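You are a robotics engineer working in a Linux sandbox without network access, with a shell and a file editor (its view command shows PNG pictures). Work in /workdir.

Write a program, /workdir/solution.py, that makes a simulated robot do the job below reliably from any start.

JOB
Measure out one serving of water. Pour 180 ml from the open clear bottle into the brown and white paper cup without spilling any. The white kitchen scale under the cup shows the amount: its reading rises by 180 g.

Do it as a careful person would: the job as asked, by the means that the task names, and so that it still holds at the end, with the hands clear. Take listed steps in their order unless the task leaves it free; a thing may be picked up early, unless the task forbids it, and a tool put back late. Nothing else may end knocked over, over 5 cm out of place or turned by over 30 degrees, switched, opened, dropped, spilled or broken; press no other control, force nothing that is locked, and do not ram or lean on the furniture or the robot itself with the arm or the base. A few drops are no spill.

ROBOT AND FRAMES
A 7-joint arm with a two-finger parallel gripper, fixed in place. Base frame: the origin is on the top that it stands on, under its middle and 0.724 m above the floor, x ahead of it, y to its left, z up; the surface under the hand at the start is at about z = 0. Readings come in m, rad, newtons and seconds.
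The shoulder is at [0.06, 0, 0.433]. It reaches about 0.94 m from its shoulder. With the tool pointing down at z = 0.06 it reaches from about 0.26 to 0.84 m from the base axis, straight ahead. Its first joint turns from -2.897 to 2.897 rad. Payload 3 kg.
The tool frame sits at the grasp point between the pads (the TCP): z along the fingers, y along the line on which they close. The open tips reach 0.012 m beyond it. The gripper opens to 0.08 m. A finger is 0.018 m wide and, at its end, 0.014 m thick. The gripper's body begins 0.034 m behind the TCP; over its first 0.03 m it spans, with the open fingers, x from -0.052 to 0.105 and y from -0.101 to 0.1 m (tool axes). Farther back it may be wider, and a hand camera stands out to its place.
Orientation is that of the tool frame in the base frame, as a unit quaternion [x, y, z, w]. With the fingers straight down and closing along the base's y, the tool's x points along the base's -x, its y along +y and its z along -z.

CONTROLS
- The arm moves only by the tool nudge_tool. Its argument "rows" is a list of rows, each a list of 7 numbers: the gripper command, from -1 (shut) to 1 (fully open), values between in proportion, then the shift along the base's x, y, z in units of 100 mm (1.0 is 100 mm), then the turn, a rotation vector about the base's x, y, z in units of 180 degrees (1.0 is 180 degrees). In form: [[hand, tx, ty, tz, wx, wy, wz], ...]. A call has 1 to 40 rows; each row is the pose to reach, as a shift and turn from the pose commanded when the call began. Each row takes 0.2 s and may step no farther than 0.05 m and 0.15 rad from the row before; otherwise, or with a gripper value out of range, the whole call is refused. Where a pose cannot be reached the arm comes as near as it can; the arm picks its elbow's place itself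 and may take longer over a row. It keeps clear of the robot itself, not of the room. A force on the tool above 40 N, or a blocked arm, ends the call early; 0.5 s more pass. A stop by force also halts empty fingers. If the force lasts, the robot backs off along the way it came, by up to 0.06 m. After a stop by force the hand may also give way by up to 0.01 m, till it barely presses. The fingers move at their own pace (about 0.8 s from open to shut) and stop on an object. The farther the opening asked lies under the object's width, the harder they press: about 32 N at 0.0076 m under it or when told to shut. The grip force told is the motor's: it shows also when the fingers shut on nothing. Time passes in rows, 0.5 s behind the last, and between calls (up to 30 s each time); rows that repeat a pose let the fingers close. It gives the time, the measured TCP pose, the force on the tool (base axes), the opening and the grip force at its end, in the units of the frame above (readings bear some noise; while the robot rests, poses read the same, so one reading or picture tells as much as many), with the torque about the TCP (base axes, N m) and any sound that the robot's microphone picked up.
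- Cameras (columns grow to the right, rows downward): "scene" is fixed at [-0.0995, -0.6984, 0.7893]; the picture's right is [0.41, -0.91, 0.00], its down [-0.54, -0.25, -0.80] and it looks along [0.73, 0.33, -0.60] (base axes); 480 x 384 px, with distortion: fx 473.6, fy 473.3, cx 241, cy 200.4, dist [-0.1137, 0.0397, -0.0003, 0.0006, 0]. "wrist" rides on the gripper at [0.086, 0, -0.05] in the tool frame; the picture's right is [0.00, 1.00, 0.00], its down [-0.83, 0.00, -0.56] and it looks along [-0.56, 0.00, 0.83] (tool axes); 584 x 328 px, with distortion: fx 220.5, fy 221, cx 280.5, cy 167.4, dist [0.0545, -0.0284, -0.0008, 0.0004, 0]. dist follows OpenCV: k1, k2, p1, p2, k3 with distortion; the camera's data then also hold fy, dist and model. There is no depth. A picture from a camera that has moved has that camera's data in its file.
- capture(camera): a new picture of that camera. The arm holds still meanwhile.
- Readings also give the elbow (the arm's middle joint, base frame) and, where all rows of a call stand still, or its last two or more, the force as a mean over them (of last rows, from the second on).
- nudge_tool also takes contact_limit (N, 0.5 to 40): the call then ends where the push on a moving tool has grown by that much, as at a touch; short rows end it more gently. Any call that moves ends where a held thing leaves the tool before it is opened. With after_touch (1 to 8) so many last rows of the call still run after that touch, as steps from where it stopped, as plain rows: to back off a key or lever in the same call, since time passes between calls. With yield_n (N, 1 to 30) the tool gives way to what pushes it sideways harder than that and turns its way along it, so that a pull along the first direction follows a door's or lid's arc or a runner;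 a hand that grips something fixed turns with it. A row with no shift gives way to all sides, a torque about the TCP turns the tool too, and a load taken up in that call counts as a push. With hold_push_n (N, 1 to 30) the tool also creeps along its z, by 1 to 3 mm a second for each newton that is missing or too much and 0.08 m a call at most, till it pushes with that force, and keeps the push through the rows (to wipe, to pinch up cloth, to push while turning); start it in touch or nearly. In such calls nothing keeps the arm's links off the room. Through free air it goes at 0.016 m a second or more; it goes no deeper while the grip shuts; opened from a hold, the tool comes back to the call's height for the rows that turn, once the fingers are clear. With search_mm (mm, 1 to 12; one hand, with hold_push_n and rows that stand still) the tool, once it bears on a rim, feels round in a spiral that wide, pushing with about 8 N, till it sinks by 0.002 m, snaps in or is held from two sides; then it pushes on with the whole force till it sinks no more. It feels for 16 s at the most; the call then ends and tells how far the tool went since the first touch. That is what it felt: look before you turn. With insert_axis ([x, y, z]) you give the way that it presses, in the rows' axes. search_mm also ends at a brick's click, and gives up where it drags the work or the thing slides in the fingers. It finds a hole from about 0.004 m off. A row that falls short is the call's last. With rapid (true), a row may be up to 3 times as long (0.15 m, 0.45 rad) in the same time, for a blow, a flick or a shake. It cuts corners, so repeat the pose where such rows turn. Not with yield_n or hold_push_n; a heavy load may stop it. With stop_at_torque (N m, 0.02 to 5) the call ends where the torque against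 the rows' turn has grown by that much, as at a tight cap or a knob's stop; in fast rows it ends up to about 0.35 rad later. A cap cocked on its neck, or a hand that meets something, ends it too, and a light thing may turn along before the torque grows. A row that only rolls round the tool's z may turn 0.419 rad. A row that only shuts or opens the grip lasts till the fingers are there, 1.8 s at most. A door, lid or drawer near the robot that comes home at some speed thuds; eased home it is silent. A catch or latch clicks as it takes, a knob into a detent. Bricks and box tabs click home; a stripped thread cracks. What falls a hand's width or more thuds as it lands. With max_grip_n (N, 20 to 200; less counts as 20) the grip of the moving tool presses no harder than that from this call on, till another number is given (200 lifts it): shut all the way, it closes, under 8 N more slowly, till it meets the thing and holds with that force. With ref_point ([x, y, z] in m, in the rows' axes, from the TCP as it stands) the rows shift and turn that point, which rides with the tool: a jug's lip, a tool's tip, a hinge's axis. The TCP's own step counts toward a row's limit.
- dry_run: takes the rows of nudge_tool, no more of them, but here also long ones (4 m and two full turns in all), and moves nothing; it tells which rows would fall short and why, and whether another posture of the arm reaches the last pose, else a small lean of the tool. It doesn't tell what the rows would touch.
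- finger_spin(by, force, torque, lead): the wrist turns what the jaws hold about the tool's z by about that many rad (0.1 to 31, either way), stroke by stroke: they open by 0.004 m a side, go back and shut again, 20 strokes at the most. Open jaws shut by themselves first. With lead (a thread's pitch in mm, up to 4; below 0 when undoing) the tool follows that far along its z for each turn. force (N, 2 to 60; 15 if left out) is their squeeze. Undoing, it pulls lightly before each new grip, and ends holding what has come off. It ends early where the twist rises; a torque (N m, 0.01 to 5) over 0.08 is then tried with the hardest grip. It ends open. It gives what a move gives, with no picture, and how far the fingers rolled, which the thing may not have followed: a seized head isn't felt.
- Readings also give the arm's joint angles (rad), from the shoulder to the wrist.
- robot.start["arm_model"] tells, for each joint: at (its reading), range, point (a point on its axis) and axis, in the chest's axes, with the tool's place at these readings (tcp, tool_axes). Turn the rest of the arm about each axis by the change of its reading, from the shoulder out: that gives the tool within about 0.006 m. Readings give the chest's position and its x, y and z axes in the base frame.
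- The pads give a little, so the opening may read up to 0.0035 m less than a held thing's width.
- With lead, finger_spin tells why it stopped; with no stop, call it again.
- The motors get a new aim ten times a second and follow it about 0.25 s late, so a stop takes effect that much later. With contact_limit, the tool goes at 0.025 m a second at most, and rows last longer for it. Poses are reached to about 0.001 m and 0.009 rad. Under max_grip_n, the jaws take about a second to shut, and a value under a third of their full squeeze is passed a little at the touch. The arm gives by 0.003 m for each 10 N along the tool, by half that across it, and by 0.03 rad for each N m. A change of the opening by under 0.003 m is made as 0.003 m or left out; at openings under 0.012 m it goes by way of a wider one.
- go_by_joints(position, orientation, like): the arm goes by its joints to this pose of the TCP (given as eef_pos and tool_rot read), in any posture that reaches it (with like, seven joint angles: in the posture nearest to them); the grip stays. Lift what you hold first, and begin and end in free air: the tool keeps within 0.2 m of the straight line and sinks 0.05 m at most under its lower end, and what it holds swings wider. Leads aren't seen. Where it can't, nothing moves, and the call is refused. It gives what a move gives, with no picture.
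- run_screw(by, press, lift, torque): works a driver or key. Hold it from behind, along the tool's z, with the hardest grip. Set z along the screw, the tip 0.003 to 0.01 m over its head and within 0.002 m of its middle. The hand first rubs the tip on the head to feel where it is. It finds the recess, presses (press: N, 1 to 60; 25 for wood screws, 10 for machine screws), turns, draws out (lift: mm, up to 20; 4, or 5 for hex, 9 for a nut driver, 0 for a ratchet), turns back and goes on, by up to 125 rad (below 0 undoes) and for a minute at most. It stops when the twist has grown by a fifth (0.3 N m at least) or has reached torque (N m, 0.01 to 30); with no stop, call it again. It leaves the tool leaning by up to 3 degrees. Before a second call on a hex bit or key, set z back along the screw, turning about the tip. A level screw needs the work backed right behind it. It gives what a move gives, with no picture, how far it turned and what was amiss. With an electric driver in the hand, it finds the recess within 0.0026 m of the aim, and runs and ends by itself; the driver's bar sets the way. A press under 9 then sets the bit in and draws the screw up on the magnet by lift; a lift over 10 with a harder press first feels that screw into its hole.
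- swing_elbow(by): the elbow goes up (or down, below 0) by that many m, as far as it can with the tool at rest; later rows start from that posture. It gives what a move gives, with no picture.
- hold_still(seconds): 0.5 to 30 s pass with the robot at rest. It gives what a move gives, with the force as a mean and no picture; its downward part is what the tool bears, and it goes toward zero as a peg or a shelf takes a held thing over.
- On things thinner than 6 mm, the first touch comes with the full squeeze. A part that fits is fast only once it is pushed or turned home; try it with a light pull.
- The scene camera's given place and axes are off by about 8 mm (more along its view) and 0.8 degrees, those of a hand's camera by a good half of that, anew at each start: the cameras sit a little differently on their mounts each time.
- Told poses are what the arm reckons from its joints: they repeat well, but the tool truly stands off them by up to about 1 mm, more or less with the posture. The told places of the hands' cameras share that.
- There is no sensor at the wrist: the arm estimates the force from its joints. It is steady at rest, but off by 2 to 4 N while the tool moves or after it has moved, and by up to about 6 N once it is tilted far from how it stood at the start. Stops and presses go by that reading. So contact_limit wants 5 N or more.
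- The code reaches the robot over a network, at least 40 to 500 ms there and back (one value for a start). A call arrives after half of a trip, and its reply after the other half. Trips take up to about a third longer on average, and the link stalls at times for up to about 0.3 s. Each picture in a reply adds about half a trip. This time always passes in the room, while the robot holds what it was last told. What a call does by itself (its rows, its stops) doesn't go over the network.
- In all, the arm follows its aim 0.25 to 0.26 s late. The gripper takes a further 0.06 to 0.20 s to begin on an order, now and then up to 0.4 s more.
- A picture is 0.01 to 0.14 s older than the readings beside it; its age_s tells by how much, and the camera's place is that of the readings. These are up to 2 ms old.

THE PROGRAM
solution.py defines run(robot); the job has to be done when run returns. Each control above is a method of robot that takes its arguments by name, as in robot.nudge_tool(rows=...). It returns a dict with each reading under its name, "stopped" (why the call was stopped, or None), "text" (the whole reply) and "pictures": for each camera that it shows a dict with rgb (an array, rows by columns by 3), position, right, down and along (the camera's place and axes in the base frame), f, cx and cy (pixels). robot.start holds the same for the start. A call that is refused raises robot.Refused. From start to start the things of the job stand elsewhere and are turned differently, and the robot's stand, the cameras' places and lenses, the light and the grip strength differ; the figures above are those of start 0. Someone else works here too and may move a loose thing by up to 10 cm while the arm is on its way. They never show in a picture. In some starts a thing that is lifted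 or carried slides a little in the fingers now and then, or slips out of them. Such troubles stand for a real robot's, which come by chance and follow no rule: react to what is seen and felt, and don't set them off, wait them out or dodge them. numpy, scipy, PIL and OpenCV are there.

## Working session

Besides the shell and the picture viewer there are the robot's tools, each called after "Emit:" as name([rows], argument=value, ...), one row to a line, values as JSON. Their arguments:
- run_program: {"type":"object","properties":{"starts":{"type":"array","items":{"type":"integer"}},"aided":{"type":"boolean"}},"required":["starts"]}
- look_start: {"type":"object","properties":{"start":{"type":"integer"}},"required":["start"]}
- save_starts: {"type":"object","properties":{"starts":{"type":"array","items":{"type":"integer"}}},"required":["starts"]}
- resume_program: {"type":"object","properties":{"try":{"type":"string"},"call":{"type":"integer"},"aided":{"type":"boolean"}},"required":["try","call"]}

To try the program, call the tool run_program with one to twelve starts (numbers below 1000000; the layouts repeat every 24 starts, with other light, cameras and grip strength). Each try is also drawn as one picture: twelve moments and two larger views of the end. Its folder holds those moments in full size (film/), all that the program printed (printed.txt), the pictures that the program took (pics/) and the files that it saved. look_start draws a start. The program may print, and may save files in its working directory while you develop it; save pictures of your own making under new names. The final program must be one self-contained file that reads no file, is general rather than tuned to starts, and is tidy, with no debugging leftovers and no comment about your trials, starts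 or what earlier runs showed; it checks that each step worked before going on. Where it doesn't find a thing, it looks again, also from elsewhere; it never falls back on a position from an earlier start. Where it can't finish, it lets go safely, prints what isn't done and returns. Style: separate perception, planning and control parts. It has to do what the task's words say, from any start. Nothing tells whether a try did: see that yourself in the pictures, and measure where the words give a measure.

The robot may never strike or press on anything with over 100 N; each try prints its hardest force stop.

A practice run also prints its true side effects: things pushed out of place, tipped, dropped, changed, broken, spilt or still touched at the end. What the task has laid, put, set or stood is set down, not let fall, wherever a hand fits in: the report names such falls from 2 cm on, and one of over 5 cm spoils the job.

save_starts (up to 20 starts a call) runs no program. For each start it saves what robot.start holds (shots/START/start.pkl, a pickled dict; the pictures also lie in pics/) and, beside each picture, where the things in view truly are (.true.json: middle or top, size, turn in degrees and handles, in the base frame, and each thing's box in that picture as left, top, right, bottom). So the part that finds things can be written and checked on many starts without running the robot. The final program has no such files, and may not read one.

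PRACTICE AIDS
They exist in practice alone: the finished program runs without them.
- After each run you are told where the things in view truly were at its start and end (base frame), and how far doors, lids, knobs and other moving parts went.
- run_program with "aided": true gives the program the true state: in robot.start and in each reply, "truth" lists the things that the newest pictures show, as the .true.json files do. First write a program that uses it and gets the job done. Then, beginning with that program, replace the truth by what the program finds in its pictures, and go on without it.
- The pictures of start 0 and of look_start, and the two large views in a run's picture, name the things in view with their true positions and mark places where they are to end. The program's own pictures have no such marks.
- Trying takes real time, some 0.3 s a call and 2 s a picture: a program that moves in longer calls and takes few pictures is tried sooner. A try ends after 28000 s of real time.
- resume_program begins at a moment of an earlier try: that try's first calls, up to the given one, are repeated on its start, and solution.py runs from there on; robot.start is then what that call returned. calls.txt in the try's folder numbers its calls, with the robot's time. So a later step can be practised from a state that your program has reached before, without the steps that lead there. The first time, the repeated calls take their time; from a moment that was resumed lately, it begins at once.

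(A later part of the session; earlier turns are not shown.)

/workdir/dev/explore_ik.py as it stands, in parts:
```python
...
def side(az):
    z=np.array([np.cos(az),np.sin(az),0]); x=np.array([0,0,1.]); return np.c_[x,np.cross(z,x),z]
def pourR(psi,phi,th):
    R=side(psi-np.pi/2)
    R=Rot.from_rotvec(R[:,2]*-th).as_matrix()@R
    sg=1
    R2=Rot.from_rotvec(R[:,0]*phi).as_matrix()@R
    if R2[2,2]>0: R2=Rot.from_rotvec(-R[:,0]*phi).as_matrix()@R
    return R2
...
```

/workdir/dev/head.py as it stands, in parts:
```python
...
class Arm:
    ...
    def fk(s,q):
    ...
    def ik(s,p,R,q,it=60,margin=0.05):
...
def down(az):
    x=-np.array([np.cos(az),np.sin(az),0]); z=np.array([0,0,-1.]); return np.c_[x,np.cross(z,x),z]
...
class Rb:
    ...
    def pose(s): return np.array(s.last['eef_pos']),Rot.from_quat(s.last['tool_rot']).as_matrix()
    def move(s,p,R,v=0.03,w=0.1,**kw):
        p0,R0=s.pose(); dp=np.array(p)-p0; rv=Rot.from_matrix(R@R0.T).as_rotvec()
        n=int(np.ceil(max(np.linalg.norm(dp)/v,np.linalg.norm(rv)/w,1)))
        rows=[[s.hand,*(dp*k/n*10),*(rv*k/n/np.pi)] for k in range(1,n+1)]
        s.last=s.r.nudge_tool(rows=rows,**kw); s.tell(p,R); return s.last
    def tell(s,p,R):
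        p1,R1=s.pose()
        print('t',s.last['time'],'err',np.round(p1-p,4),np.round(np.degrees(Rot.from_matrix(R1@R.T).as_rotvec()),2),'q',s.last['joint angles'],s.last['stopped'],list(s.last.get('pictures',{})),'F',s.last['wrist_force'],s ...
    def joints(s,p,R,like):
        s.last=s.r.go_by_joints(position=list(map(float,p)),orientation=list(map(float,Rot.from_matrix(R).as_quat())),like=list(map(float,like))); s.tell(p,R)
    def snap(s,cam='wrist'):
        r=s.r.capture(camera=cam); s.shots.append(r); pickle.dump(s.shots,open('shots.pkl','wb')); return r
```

```bash
cd /workdir; ls runs/003_start0 runs/003_start0/pics; cat > dev/mos.py <<'E'
import sys,pickle,numpy as np,cv2
def mosaic(ims,cols,path,scale=1):
    h=max(i.shape[0] for i in ims); w=max(i.shape[1] for i in ims)
    rows=(len(ims)+cols-1)//cols; M=np.zeros((rows*h,cols*w,3),np.uint8)
    for k,i in enumerate(ims):
        if i.ndim==2: i=np.dstack([i]*3)
        M[k//cols*h:k//cols*h+i.shape[0],k%cols*w:k%cols*w+i.shape[1]]=i
    if scale!=1: M=cv2.resize(M,None,fx=scale,fy=scale,interpolation=cv2.INTER_CUBIC if scale>1 else cv2.INTER_AREA)
    cv2.imwrite(path,M[...,::-1])
E
python3 - <<'E'
import sys; sys.path.insert(0,'dev')
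from mos import *
S=pickle.load(open('runs/003_start0/shots.pkl','rb'))
mosaic([list(s['pictures'].values())[0]['rgb'] for s in S if 'wrist' in s['pictures']],3,'/tmp/a.png')
for s in S:
    for t in s['truth']:
        if 'scale' in t['name']: print(t)
E
```

```text
runs/003_start0:
calls.txt
film
film.png
pics
printed.txt
shots.pkl
solution.py

runs/003_start0/pics:
000_scene.json
000_scene.png
000_wrist.json
000_wrist.png
002_wrist.json
002_wrist.png
005_wrist.json
005_wrist.png
007_wrist.json
007_wrist.png
009_wrist.json
009_wrist.png
015_wrist.json
015_wrist.png
016_scene.json
016_scene.png
018_wrist.json
018_wrist.png
020_wrist.json
020_wrist.png
023_wrist.json
023_wrist.png
025_wrist.json
025_wrist.png
026_scene.json
026_scene.png
{'name': 'kitchen scale', 'centre': [0.646, -0.66, 0.009], 'size': [0.17, 0.22, 0.018], 'yaw': -45.0, 'tilt': 0, 'foot_top_z': [0.0, 0.018]}
{'name': 'kitchen scale tare button', 'centre': [0.624, -0.76, 0.019], 'handles': [[0.624, -0.76, 0.021]], 'moves': 'slides', 'axis': [0.0, 0.0, -1.0], 'now': -0.0, 'shut_open': [0.0, 0.002]}
{'name': 'kitchen scale', 'centre': [0.646, -0.66, 0.009], 'size': [0.17, 0.22, 0.018], 'yaw': -45.0, 'tilt': 0, 'foot_top_z': [0.0, 0.018]}
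{'name': 'kitchen scale tare button', 'centre': [0.624, -0.76, 0.019], 'handles': [[0.624, -0.76, 0.021]], 'moves': 'slides', 'axis': [0.0, 0.0, -1.0], 'now': -0.0, 'shut_open': [0.0, 0.002]}
{'name': 'kitchen scale', 'centre': [0.646, -0.66, 0.009], 'size': [0.17, 0.22, 0.018], 'yaw': -45.0, 'tilt': 0, 'foot_top_z': [0.0, 0.018]}
{'name': 'kitchen scale tare button', 'centre': [0.624, -0.76, 0.019], 'handles': [[0.624, -0.76, 0.021]], 'moves': 'slides', 'axis': [0.0, 0.0, -1.0], 'now': -0.0, 'shut_open': [0.0, 0.002]}
{'name': 'kitchen scale', 'centre': [0.646, -0.66, 0.009], 'size': [0.17, 0.22, 0.018], 'yaw': -45.0, 'tilt': 0, 'foot_top_z': [0.0, 0.018]}
{'name': 'kitchen scale', 'centre': [0.646, -0.66, 0.009], 'size': [0.17, 0.22, 0.018], 'yaw': -45.0, 'tilt': 0, 'foot_top_z': [0.0, 0.018]}
{'name': 'kitchen scale tare button', 'centre': [0.624, -0.76, 0.019], 'handles': [[0.624, -0.76, 0.021]], 'moves': 'slides', 'axis': [0.0, 0.0, -1.0], 'now': -0.0, 'shut_open': [0.0, 0.002]}
{'name': 'kitchen scale', 'centre': [0.646, -0.66, 0.009], 'size': [0.17, 0.22, 0.018], 'yaw': -45.0, 'tilt': 0, 'foot_top_z': [0.0, 0.018]}
{'name': 'kitchen scale tare button', 'centre': [0.624, -0.76, 0.019], 'handles': [[0.624, -0.76, 0.021]], 'moves': 'slides', 'axis': [0.0, 0.0, -1.0], 'now': -0.0, 'shut_open': [0.0, 0.002]}
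{'name': 'kitchen scale', 'centre': [0.646, -0.66, 0.009], 'size': [0.17, 0.22, 0.018], 'yaw': -45.0, 'tilt': 0, 'foot_top_z': [0.0, 0.018]}
{'name': 'kitchen scale tare button', 'centre': [0.624, -0.76, 0.019], 'handles': [[0.624, -0.76, 0.021]], 'moves': 'slides', 'axis': [0.0, 0.0, -1.0], 'now': -0.0, 'shut_open': [0.0, 0.002]}
```

View /tmp/a.png

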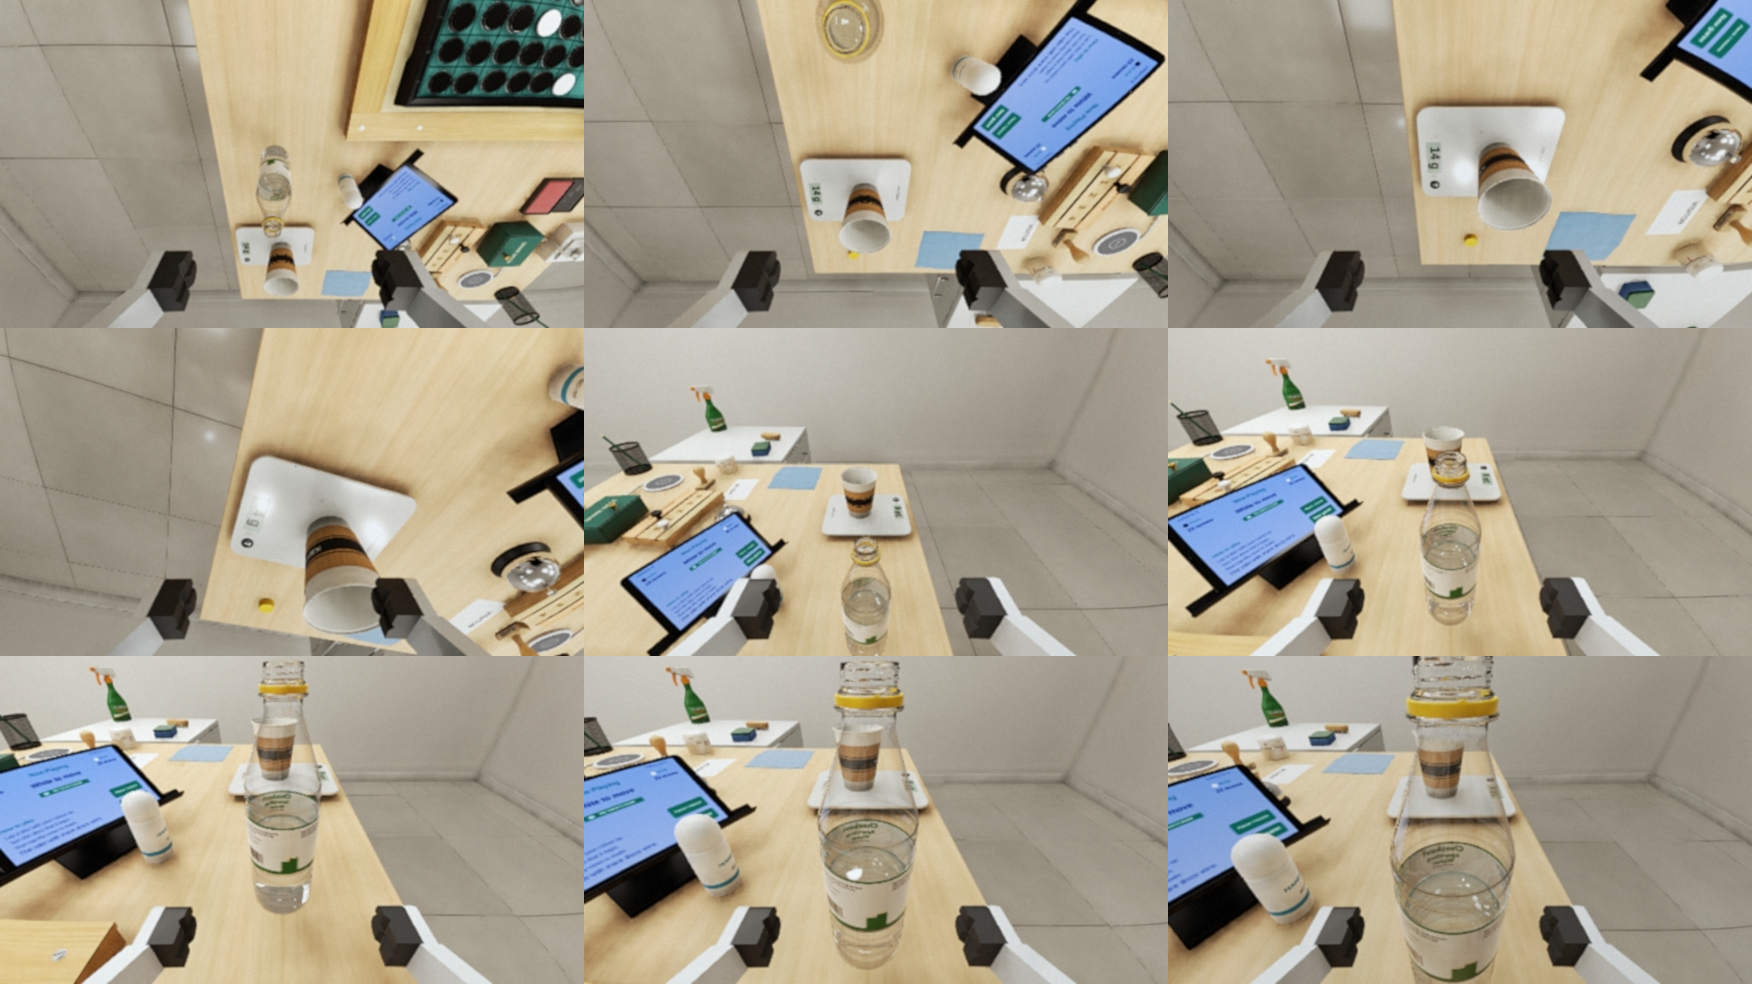

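```bash
cd /workdir; cat > dev/cam.py <<'E'
import numpy as np, cv2
class View:
    def __init__(s,p):
        s.rgb=np.asarray(p['rgb']); s.o=np.array(p['position'],float)
        s.R=np.array([p['right'],p['down'],p['along']],float)
        s.fx=p['f']; s.fy=p.get('fy',p['f']); s.cx=p['cx']; s.cy=p['cy']; s.k=np.array(p.get('dist',np.zeros(5)),float)
    def project(s,P):
        c=(np.asarray(P)-s.o)@s.R.T; z=np.maximum(c[...,2],1e-3); x=c[...,0]/z; y=c[...,1]/z
        r2=x*x+y*y; k1,k2,p1,p2,k3=s.k; f=1+r2*(k1+r2*(k2+r2*k3))
        return np.stack([s.fx*(x*f+2*p1*x*y+p2*(r2+2*x*x))+s.cx,s.fy*(y*f+p1*(r2+2*y*y)+2*p2*x*y)+s.cy],-1)
    def sample(s,P):
        uv=s.project(P).astype(np.float32); return cv2.remap(s.rgb,uv[...,0],uv[...,1],cv2.INTER_CUBIC)
E
python3 - <<'E'
import sys; sys.path.insert(0,'dev')
from mos import *; from cam import *
S=pickle.load(open('runs/003_start0/shots.pkl','rb'))
W=[View(s['pictures']['wrist']) for s in S if 'wrist' in s['pictures']]
u=np.array([1,-1,0])/2**.5; n=np.array([1,1,0])/2**.5; c=np.array([0.646,-0.66,0.018])
X,Y=np.meshgrid(np.arange(-.11,.11,.0004),np.arange(.13,-.13,-.0004))
P=c+X[...,None]*u+Y[...,None]*n
ims=[W[i].sample(P) for i in (1,2,3)]
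b=np.array([0.433,-0.444,0])
X,Z=np.meshgrid(np.arange(-.11,.11,.0004),np.arange(.24,-.02,-.0004))
for i in (6,7,8):
    ims.append(W[i].sample(b-X[...,None]*n+Z[...,None]*[0,0,1]))
mosaic(ims,3,'/tmp/a.png')
E
```

```text
(no output)
```

View /tmp/a.png

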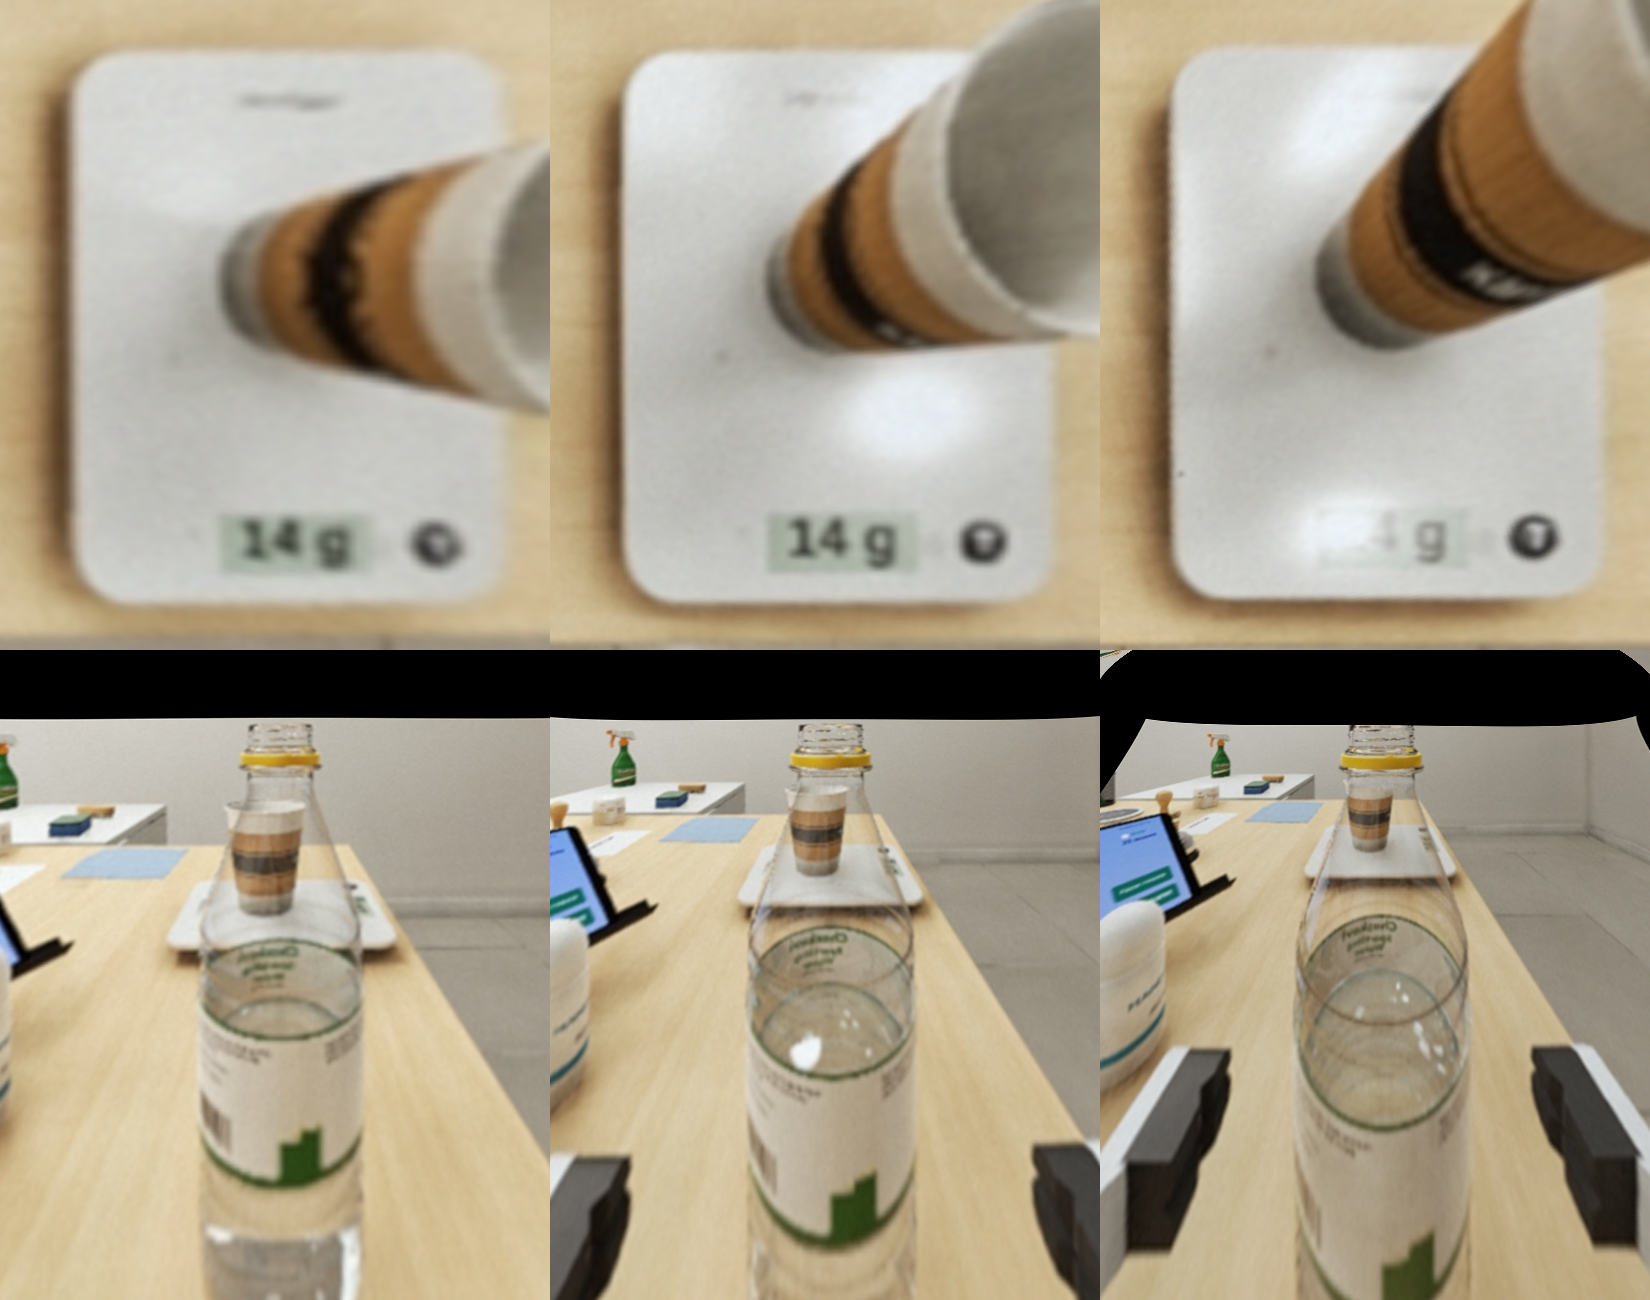

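```bash
cd /workdir; cat > dev/explore2.py <<'E'
import sys; sys.path.insert(0,'dev')
from explore_ik import *
d=np.radians
Rc=np.array([[0,1,0],[-.83,0,-.56],[-.56,0,.83]])
for cx in (0.974,):
  for psi in (20,30,40,50,60,70):
    line=''
    for phi in (0,10,20,30,45):
        res=[]
        q=np.array([0.1,1.2,-0.3,1.1,-2,0.5,-2.1]); okall=True; q4=9
        for th in (60,75,90,100):
            R=pourR(d(psi),d(phi),d(th)); dd=np.array([np.cos(d(psi)),np.sin(d(psi)),0])
            mouth=np.array([cx,0.008,0.165])-0.018*dd
            p=mouth-0.095*R[:,0]
            q,ok=A.ik(p,R,q); okall&=ok; q4=min(q4,q[3])
            if th==90:
                t=R.T@(np.array([cx,-0.096,0.018])-p)-[0.086,0,-0.05]; c=Rc@t
                uv=(280+220*c[0]/c[2],167+220*c[1]/c[2]); ang=np.degrees(np.arctan2(abs(t[1]),t[2]))
        line+=f' | phi{phi} {"ok" if okall else "--"} q4 {q4:.2f} uv {uv[0]:.0f},{uv[1]:.0f} a{ang:.0f}'
    print(psi,line)
for b in [(0.45,0.066),(0.6,0.07),(0.7,0.084),(0.75,0.08),(0.78,-0.046),(0.61,-0.1)]:
    q=np.array([0.6,1.1,-0.4,2,-2.3,1.2,0.2])
    out=[]
    for az in range(0,60,10):
        q,ok=A.ik(np.r_[b,0.118],side(d(az)),q,margin=0.15,it=200); out.append((az,ok,round(q[2],2),round(A.fk(q)[2][3][2],2)))
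    print(b,[(a,bool(o),float(x),float(z)) for a,o,x,z in out])
E
python3 dev/explore2.py; python3 - <<'E'
import sys; sys.path.insert(0,'/workdir/dev')
from mos import *
from PIL import Image
mosaic([np.array(Image.open(f'/workdir/runs/003_start0/pics/{k}_scene.png').convert('RGB')) for k in ('016','026')],2,'/tmp/a.png',1.5)
E
```

```text
20  | phi0 -- q4 0.15 uv 26,36 a45 | phi10 ok q4 0.46 uv 89,34 a37 | phi20 ok q4 0.80 uv 140,32 a29 | phi30 ok q4 0.79 uv 183,31 a21 | phi45 ok q4 0.70 uv 240,31 a9
30  | phi0 -- q4 0.46 uv 32,70 a46 | phi10 ok q4 0.88 uv 91,63 a38 | phi20 ok q4 1.02 uv 139,58 a30 | phi30 ok q4 1.02 uv 180,55 a22 | phi45 ok q4 0.93 uv 234,53 a10
40  | phi0 ok q4 0.82 uv 31,100 a49 | phi10 ok q4 0.98 uv 88,89 a40 | phi20 ok q4 1.04 uv 135,82 a32 | phi30 ok q4 1.05 uv 174,77 a24 | phi45 ok q4 1.01 uv 227,72 a13
50  | phi0 ok q4 0.88 uv 24,129 a52 | phi10 ok q4 0.97 uv 80,114 a43 | phi20 ok q4 0.97 uv 126,103 a35 | phi30 ok q4 0.90 uv 165,96 a27 | phi45 ok q4 0.86 uv 217,90 a16
60  | phi0 ok q4 0.84 uv 10,158 a55 | phi10 ok q4 0.86 uv 67,138 a47 | phi20 ok q4 0.76 uv 114,124 a39 | phi30 ok q4 0.53 uv 153,114 a31 | phi45 ok q4 0.74 uv 204,105 a19
70  | phi0 ok q4 0.65 uv -12,188 a60 | phi10 ok q4 0.52 uv 48,162 a51 | phi20 -- q4 0.37 uv 96,143 a43 | phi30 -- q4 0.42 uv 136,131 a35 | phi45 -- q4 0.66 uv 188,118 a24
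(0.45, 0.066) [(0, True, -0.3, 0.57), (10, True, -0.38, 0.55), (20, True, -0.46, 0.52), (30, True, -0.54, 0.47), (40, True, -0.6, 0.42), (50, True, -0.65, 0.37)]
(0.6, 0.07) [(0, True, -0.48, 0.56), (10, True, -0.63, 0.53), (20, True, -0.76, 0.47), (30, True, -0.83, 0.41), (40, False, -0.86, 0.38), (50, False, -0.91, 0.38)]
(0.7, 0.084) [(0, True, -0.49, 0.54), (10, True, -0.76, 0.48), (20, True, -0.9, 0.41), (30, False, -0.96, 0.38), (40, False, -0.99, 0.39), (50, False, -1.03, 0.39)]
(0.75, 0.08) [(0, True, -0.51, 0.52), (10, True, -0.82, 0.45), (20, True, -0.98, 0.39), (30, False, -1.01, 0.39), (40, False, -1.04, 0.39), (50, False, -1.09, 0.39)]
(0.78, -0.046) [(0, True, -0.85, 0.44), (10, False, -1.0, 0.39), (20, False, -1.03, 0.39), (30, False, -1.07, 0.39), (40, False, -1.12, 0.39), (50, False, -1.17, 0.4)]
(0.61, -0.1) [(0, True, -0.76, 0.47), (10, True, -0.84, 0.41), (20, False, -0.88, 0.38), (30, False, -0.91, 0.38), (40, False, -0.96, 0.38), (50, False, -1.03, 0.39)]
```

View /tmp/a.png

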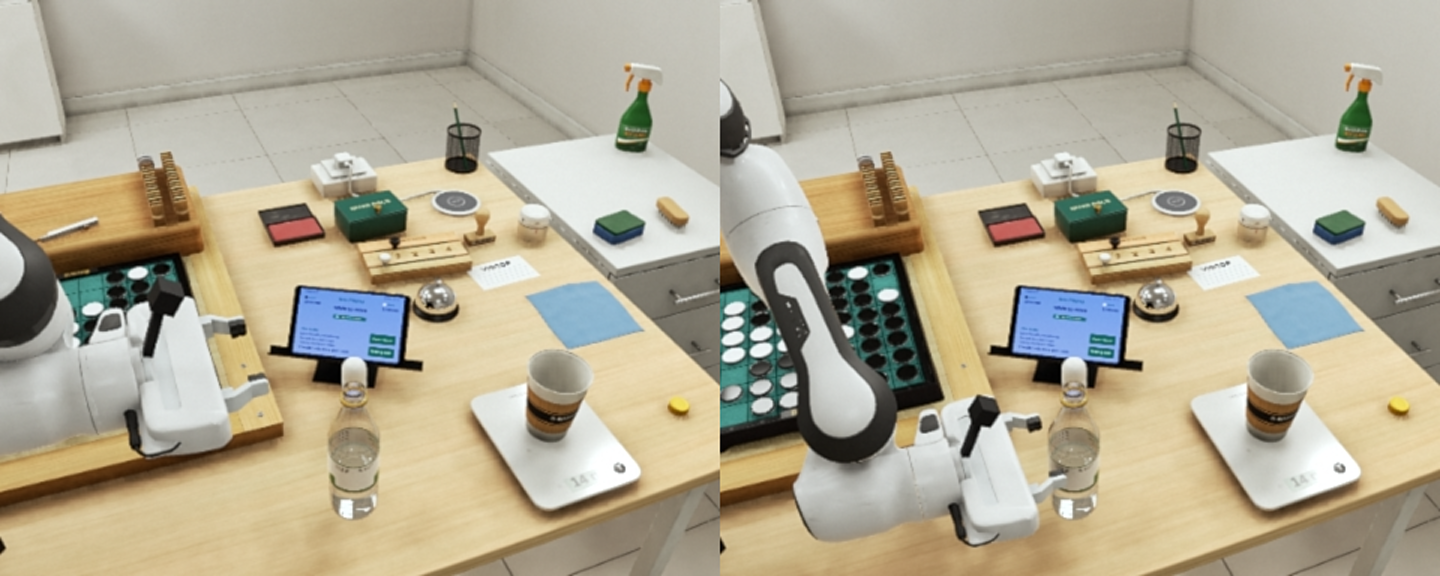

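```bash
cd /workdir; cat >> dev/head.py <<'E'
Z=np.array([0,0,1.])
def pour_pose(lip,psi,phi,th,L,zo=0.004,r=0.012):
    dd=np.array([np.cos(psi),np.sin(psi),0]); ax=np.cross(Z,dd)
    T=Rot.from_rotvec(ax*th).as_matrix(); R=T@side(psi-np.pi/2+phi)
    return lip-T@(dd*r)-R@np.array([L,0,zo]),R
def path(rb,poses,**kw):
    p0,R0=rb.pose()
    rows=[[rb.hand,*((p-p0)*10),*(Rot.from_matrix(R@R0.T).as_rotvec()/np.pi)] for p,R in poses]
    rb.last=rb.r.nudge_tool(rows=rows,**kw); rb.tell(*poses[-1])
E
cat dev/head.py > solution.py; cat >> solution.py <<'E'
def run(robot):
    A=Arm(robot.start); rb=Rb(robot)
    T={t['name']:np.array(t['centre']) for t in robot.start['truth']}
    b=T['water bottle']*[1,1,0]; c=T['paper cup']*[1,1,0]; az=np.arctan2(c[1],c[0]); u=np.array([np.cos(az),np.sin(az),0]); n=np.array([-u[1],u[0],0])
    h=0.118
    rb.move(0.5*u+0.4*Z,down(az)); 
    R=side(az); p=b-0.08*u+0.3*Z
    q,ok=A.ik(p,R,[az+0.8,1.0,-0.5,2.3,-2.6,1.5,0.5]); print(q,ok)
    rb.joints(p,R,q)
    rb.move(b-0.07*u+h*Z,R); rb.move(b-0.004*u+h*Z,R,v=0.01); rb.snap()
    rb.hand=-1; rb.last=robot.nudge_tool(rows=[[-1,0,0,0,0,0,0]]*6); print(rb.last['text']); rb.snap()
    rb.move(b-0.004*u+(h+0.05)*Z,R,v=0.01); r=rb.snap(); print(r['truth'][:2])
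    psi=az+d(45); phi=d(20); dd=np.array([np.cos(psi),np.sin(psi),0]); L=0.213-h
    def lip(th):
        t=np.degrees(th)
        return c-dd*np.interp(t,[0,30,50,70],[0.10,0.05,0.025,0.018])+Z*np.interp(t,[0,30,50,70,90],[0.265,0.24,0.195,0.158,0.15])
    P=lambda t: pour_pose(lip(d(t)),psi,phi,d(t),L)
    rb.move(*P(0),v=0.015,w=0.04); rb.snap()
    path(rb,[P(t) for t in np.arange(2,61,2)]); rb.snap(); rb.snap('scene')
    for t in np.arange(62,90,2):
        path(rb,[P(t-1),P(t)]); r=rb.snap()
        rb.last=robot.hold_still(seconds=2); r=rb.snap()
        print([x for x in r['truth'] if x['name'] in ('water bottle',)])
    rb.snap('scene')
    path(rb,[P(t) for t in np.arange(84,-1,-4)]); rb.snap()
    rb.move(b-0.004*u+(h+0.05)*Z,R,v=0.015,w=0.04)
    rb.move(b-0.004*u+(h+0.001)*Z,R,v=0.01)
    rb.hand=1; rb.last=robot.nudge_tool(rows=[[1,0,0,0,0,0,0]]*6)
    rb.move(b-0.07*u+h*Z,R); rb.snap()
E
```

```text
(no output)
```

Emit:
run_program(starts=[0], aided=true)

```text
start 0: the program ran to its end; ended at 114 s after 78 calls; force stops 0; side effects: none; picture: runs/004_start0/film.png
truly, at the start (base frame, m): water bottle middle [0.433, -0.444, 0.107], turned 56.0 degrees; paper cup middle [0.659, -0.648, 0.074], turned -45.0 degrees
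truly, at the end (base frame, m): water bottle middle [0.434, -0.444, 0.107], turned 56.0 degrees; paper cup middle [0.659, -0.648, 0.074], turned -45.0 degrees; hand gel cap middle [0.592, -0.369, 0.081], turned -25.0 degrees; hand gel bottle middle [0.592, -0.369, 0.04], turned -25.0 degrees; reversi disc middle [0.498, -0.137, 0.057], turned 133.0 degrees; reversi disc middle [0.465, -0.106, 0.057], turned 96.0 degrees; tablet middle [0.682, -0.317, 0.077], turned -73.0 degrees; tablet stand middle [0.683, -0.317, 0.051], turned -73.0 degrees; reversi disc middle [0.435, -0.079, 0.057], turned 22.0 degrees; reversi disc middle [0.527, -0.108, 0.057], turned -32.0 degrees; reversi disc middle [0.496, -0.079, 0.057], turned 59.0 degrees; reversi disc middle [0.465, -0.045, 0.057], turned -89.0 degrees; reversi disc middle [0.556, -0.076, 0.057], turned -69.0 degrees; reversi disc middle [0.525, -0.048, 0.057], turned -52.0 degrees; kitchen scale middle [0.646, -0.66, 0.009], turned -45.0 degrees; reversi disc middle [0.494, -0.019, 0.057], turned -163.0 degrees
truly, parts that move: kitchen scale tare button slides from 0 (shut) to 2 (open) mm: -0 at the start, -0 to -0 on the way, -0 at the end; bell plunger slides from 0 (shut) to 5 (open) mm: -0 at the start, -0 to -0 on the way, -0 at the end
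0.0006] [-0.14 -0.28 -0.02] q [-0.276, 1.36, -0.937, 1.286, -1.48, 0.208, -1.82] None [] F [3.4, -2.7, -0.5] [0.17, 0.11, -0.35] 0.0595
[{'name': 'water bottle', 'centre': [0.535, -0.649, 0.144], 'size': [0.064, 0.064, 0.213], 'yaw': 71.0, 'tilt': 78, 'foot_top_z': [0.079, 0.21]}]
t 74.5 err [-0.0004  0.0006  0.0002] [0.14 0.08 0.17] q [-0.281, 1.339, -0.92, 1.3, -1.457, 0.216, -1.904] None [] F [3.2, -1.3, -0.5] [0.15, 0.16, -0.26] 0.0595
[{'name': 'water bottle', 'centre': [0.534, -0.648, 0.148], 'size': [0.064, 0.064, 0.213], 'yaw': 75.0, 'tilt': 80, 'foot_top_z': [0.087, 0.209]}]
t 79.3 err [ 0.0003 -0.0003 -0.0002] [-0.09 -0.33 -0.39] q [-0.286, 1.326, -0.899, 1.302, -1.426, 0.243, -1.974] None [] F [3.7, -1.7, -0.2] [0.11, 0.14, -0.26] 0.0595
[{'name': 'water bottle', 'centre': [0.535, -0.649, 0.15], 'size': [0.064, 0.064, 0.213], 'yaw': 77.0, 'tilt': 82, 'foot_top_z': [0.092, 0.209]}]
t 84.2 err [-0.0003 -0.0002  0.0003] [-0.05  0.38  0.09] q [-0.29, 1.312, -0.89, 1.311, -1.419, 0.248, -2.042] None [] F [3.0, -2.8, 0.9] [0.38, 0.18, -0.16] 0.0595
[{'name': 'water bottle', 'centre': [0.534, -0.649, 0.154], 'size': [0.064, 0.064, 0.213], 'yaw': 82.0, 'tilt': 84, 'foot_top_z': [0.1, 0.208]}]
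t 89.2 err [-0.0009  0.0002 -0.0001] [ 0.12 -0.15  0.19] q [-0.291, 1.3, -0.88, 1.318, -1.407, 0.257, -2.091] None [] F [1.1, -3.2, 0.2] [0.27, 0.08, -0.08] 0.0595
[{'name': 'water bottle', 'centre': [0.534, -0.648, 0.156], 'size': [0.064, 0.064, 0.213], 'yaw': 84.0, 'tilt': 86, 'foot_top_z': [0.105, 0.207]}]
t 94.1 err [-0.0001  0.0006  0.0001] [ 0.2  -0.25 -0.3 ] q [-0.298, 1.285, -0.855, 1.323, -1.375, 0.283, -2.169] None [] F [2.2, -2.1, 1.0] [0.41, 0.1, -0.15] 0.0595
[{'name': 'water bottle', 'centre': [0.535, -0.648, 0.16], 'size': [0.064, 0.064, 0.213], 'yaw': 87.0, 'tilt': 88, 'foot_top_z': [0.112, 0.207]}]
t 103.4 err [-0.0006 -0.0001 -0.0004] [-0.35  0.34  0.07] q [-0.239, 1.325, -0.831, 1.396, -2.311, 0.668, 0.215] None [] F [5.0, -3.8, -1.2] [0.03, 0.08, -0.56] 0.0594
t 107.8 err [ 0.0004 -0.0004  0.0001] [ 0.27 -0.2  -0.02] q [0.264, 1.162, -0.874, 2.377, -2.719, 1.356, 0.785] None [] F [6.5, -6.6, -1.0] [-0.08, 0.04, -0.06] 0.0594
t 109.6 err [-0.0001  0.0001  0.0001] [ 0.3  -0.12 -0.2 ] q [0.194, 1.257, -0.778, 2.292, -2.648, 1.393, 0.766] None [] F [6.6, -5.6, -1.1] [-0.02, 0.28, -0.18] 0.0594
t 113.6 err [0.0007 0.     0.0008] [0.12 0.3  0.31] q [0.262, 1.236, -0.723, 2.47, -2.583, 1.511, 0.794] None [] F [6.7, -4.0, 1.6] [-0.03, 0.13, -0.27] 0.08
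```

```bash
cd /workdir; sed -n 1,30p runs/004_start0/printed.txt | cut -c1-260; python3 - <<'E'
import sys; sys.path.insert(0,'dev')
from mos import *; from cam import *
S=pickle.load(open('runs/004_start0/shots.pkl','rb'))
W=[View(s['pictures']['wrist']) for s in S if 'wrist' in s['pictures']]
print(len(W))
u=np.array([1,-1,0])/2**.5; n=np.array([1,1,0])/2**.5; c=np.array([0.646,-0.66,0.018])-0.086*n
X,Y=np.meshgrid(np.arange(-.04,.04,.0004),np.arange(.02,-.02,-.0004))
P=c+X[...,None]*u+Y[...,None]*n
mosaic([w.sample(P) for w in W[4:34]],6,'/tmp/b.png')
mosaic([W[i].rgb for i in (0,1,3,4,24,32)],3,'/tmp/a.png')
E
```

```text
t 2.3 err [-0.0002 -0.      0.    ] [ 0.04  0.11 -0.25] q [-1.145, -0.236, 0.269, 2.407, 0.073, 0.965, -0.145] None [] F [0.0, -1.9, 0.0] [0.12, 0.04, 0.06] 0.08
[ 0.76872048  1.1745036  -1.25786984  2.75263169 -2.81234     1.22313305
  1.05357983] False
t 7.6 err [-0.0002  0.0002 -0.0005] [0.11 0.04 0.06] q [0.764, 1.157, -1.26, 2.754, -2.826, 1.227, 1.042] None [] F [7.4, -5.4, 1.7] [0.04, 0.02, -0.27] 0.08
t 9.8 err [-0.0005 -0.0001  0.0006] [ 0.01 -0.18 -0.12] q [0.419, 1.386, -0.773, 2.447, -2.459, 1.4, 0.929] None [] F [5.2, -6.0, -1.2] [-0.24, -0.02, -0.02] 0.08
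t 11.9 err [ 0.0006 -0.     -0.0005] [-0.12  0.14 -0.02] q [0.335, 1.415, -0.848, 2.267, -2.546, 1.297, 0.894] None [] F [5.3, -3.9, 1.7] [-0.13, 0.15, -0.27] 0.08
time: 14.6
eef_pos: [0.4306, -0.4411, 0.1178]
tool_rot: [0.655, -0.268, 0.653, 0.269]
wrist_force: [4.9, -4.3, 1.6]
mean force: [5.05, -4.3, 1.66]
wrist_torque: [-0.13, 0.11, -0.28]
width: 0.0595
grasp_force: 31.5
joint angles: [0.335, 1.414, -0.848, 2.269, -2.546, 1.297, 0.894]
elbow: [0.3831, 0.047, 0.4279]
joints allow a turn about the tool's z of: [1.571, -4.712]
chest position: [-0.0001, -0.0001, 0.433]
chest axes: [[1.0, 0.0, 0.0], [0.0, 1.0, 0.0], [0.0, 0.0, 1.0]]
t 17.0 err [0.0004 0.0001 0.0001] [-0.09  0.21 -0.05] q [0.398, 1.332, -0.939, 2.361, -2.627, 1.269, 0.927] None [] F [5.9, -4.4, -3.1] [-0.09, -0.01, -0.29] 0.0595
[{'name': 'water bottle', 'centre': [0.433, -0.444, 0.157], 'size': [0.064, 0.064, 0.213], 'yaw': 56.0, 'tilt': 0, 'foot_top_z': [0.05, 0.264]}, {'name': 'paper cup', 'centre': [0.659, -0.648, 0.074], 'size': [0.09, 0.088, 0.112], 'yaw': -45.0, 'tilt': 0, 'foo
t 21.5 err [-0.0006 -0.0002 -0.0004] [-0.18 -0.27  0.48] q [-0.161, 1.429, -0.972, 1.375, -2.241, 0.585, 0.325] None [] F [4.2, -3.4, -0.6] [-0.03, 0.01, -0.4] 0.0595
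t 28.8 err [-0.     -0.0001  0.0002] [-0.26 -0.04 -0.18] q [-0.243, 1.454, -1.038, 1.222, -1.735, 0.154, -1.164] None [] F [3.5, -3.3, 1.4] [0.39, 0.15, -0.39] 0.0595
t 30.9 err [ 0.0004 -0.0006 -0.0001] [ 0.15 -0.05 -0.15] q [-0.251, 1.447, -1.028, 1.222, -1.693, 0.148, -1.251] None [] F [3.8, -3.8, 0.6] [0.24, 0.01, -0.27] 0.0595
[{'name': 'water bottle', 'centre': [0.54, -0.649, 0.134], 'size': [0.064, 0.064, 0.213], 'yaw': 52.0, 'tilt': 62, 'foot_top_z': [0.045, 0.222]}]
t 35.8 err [0.0005 0.0001 0.0006] [-0.05  0.05  0.34] q [-0.25, 1.443, -1.028, 1.229, -1.679, 0.148, -1.302] None [] F [4.1, -2.5, -0.2] [0.25, 0.08, -0.31] 0.0595
[{'name': 'water bottle', 'centre': [0.539, -0.649, 0.134], 'size': [0.064, 0.064, 0.213], 'yaw': 54.0, 'tilt': 64, 'foot_top_z': [0.048, 0.22]}]
t 40.6 err [-0.0004 -0.0001  0.0001] [-0.14  0.18 -0.32] q [-0.255, 1.431, -1.009, 1.241, -1.616, 0.162, -1.414] None [] F [3.3, -2.8, 0.1] [0.24, 0.1, -0.34] 0.0595
[{'name': 'water bottle', 'centre': [0.538, -0.648, 0.133], 'size': [0.064, 0.064, 0.213], 'yaw': 56.0, 'tilt': 66, 'foot_top_z': [0.051, 0.216]}]
t 45.5 err [-0.0003 -0.0006 -0.0005] [ 0.13 -0.22  0.19] q [-0.26, 1.429, -1.004, 1.237, -1.607, 0.159, -1.456] None [] F [2.3, -2.6, -0.6] [0.24, 0.09, -0.22] 0.0595
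35
```

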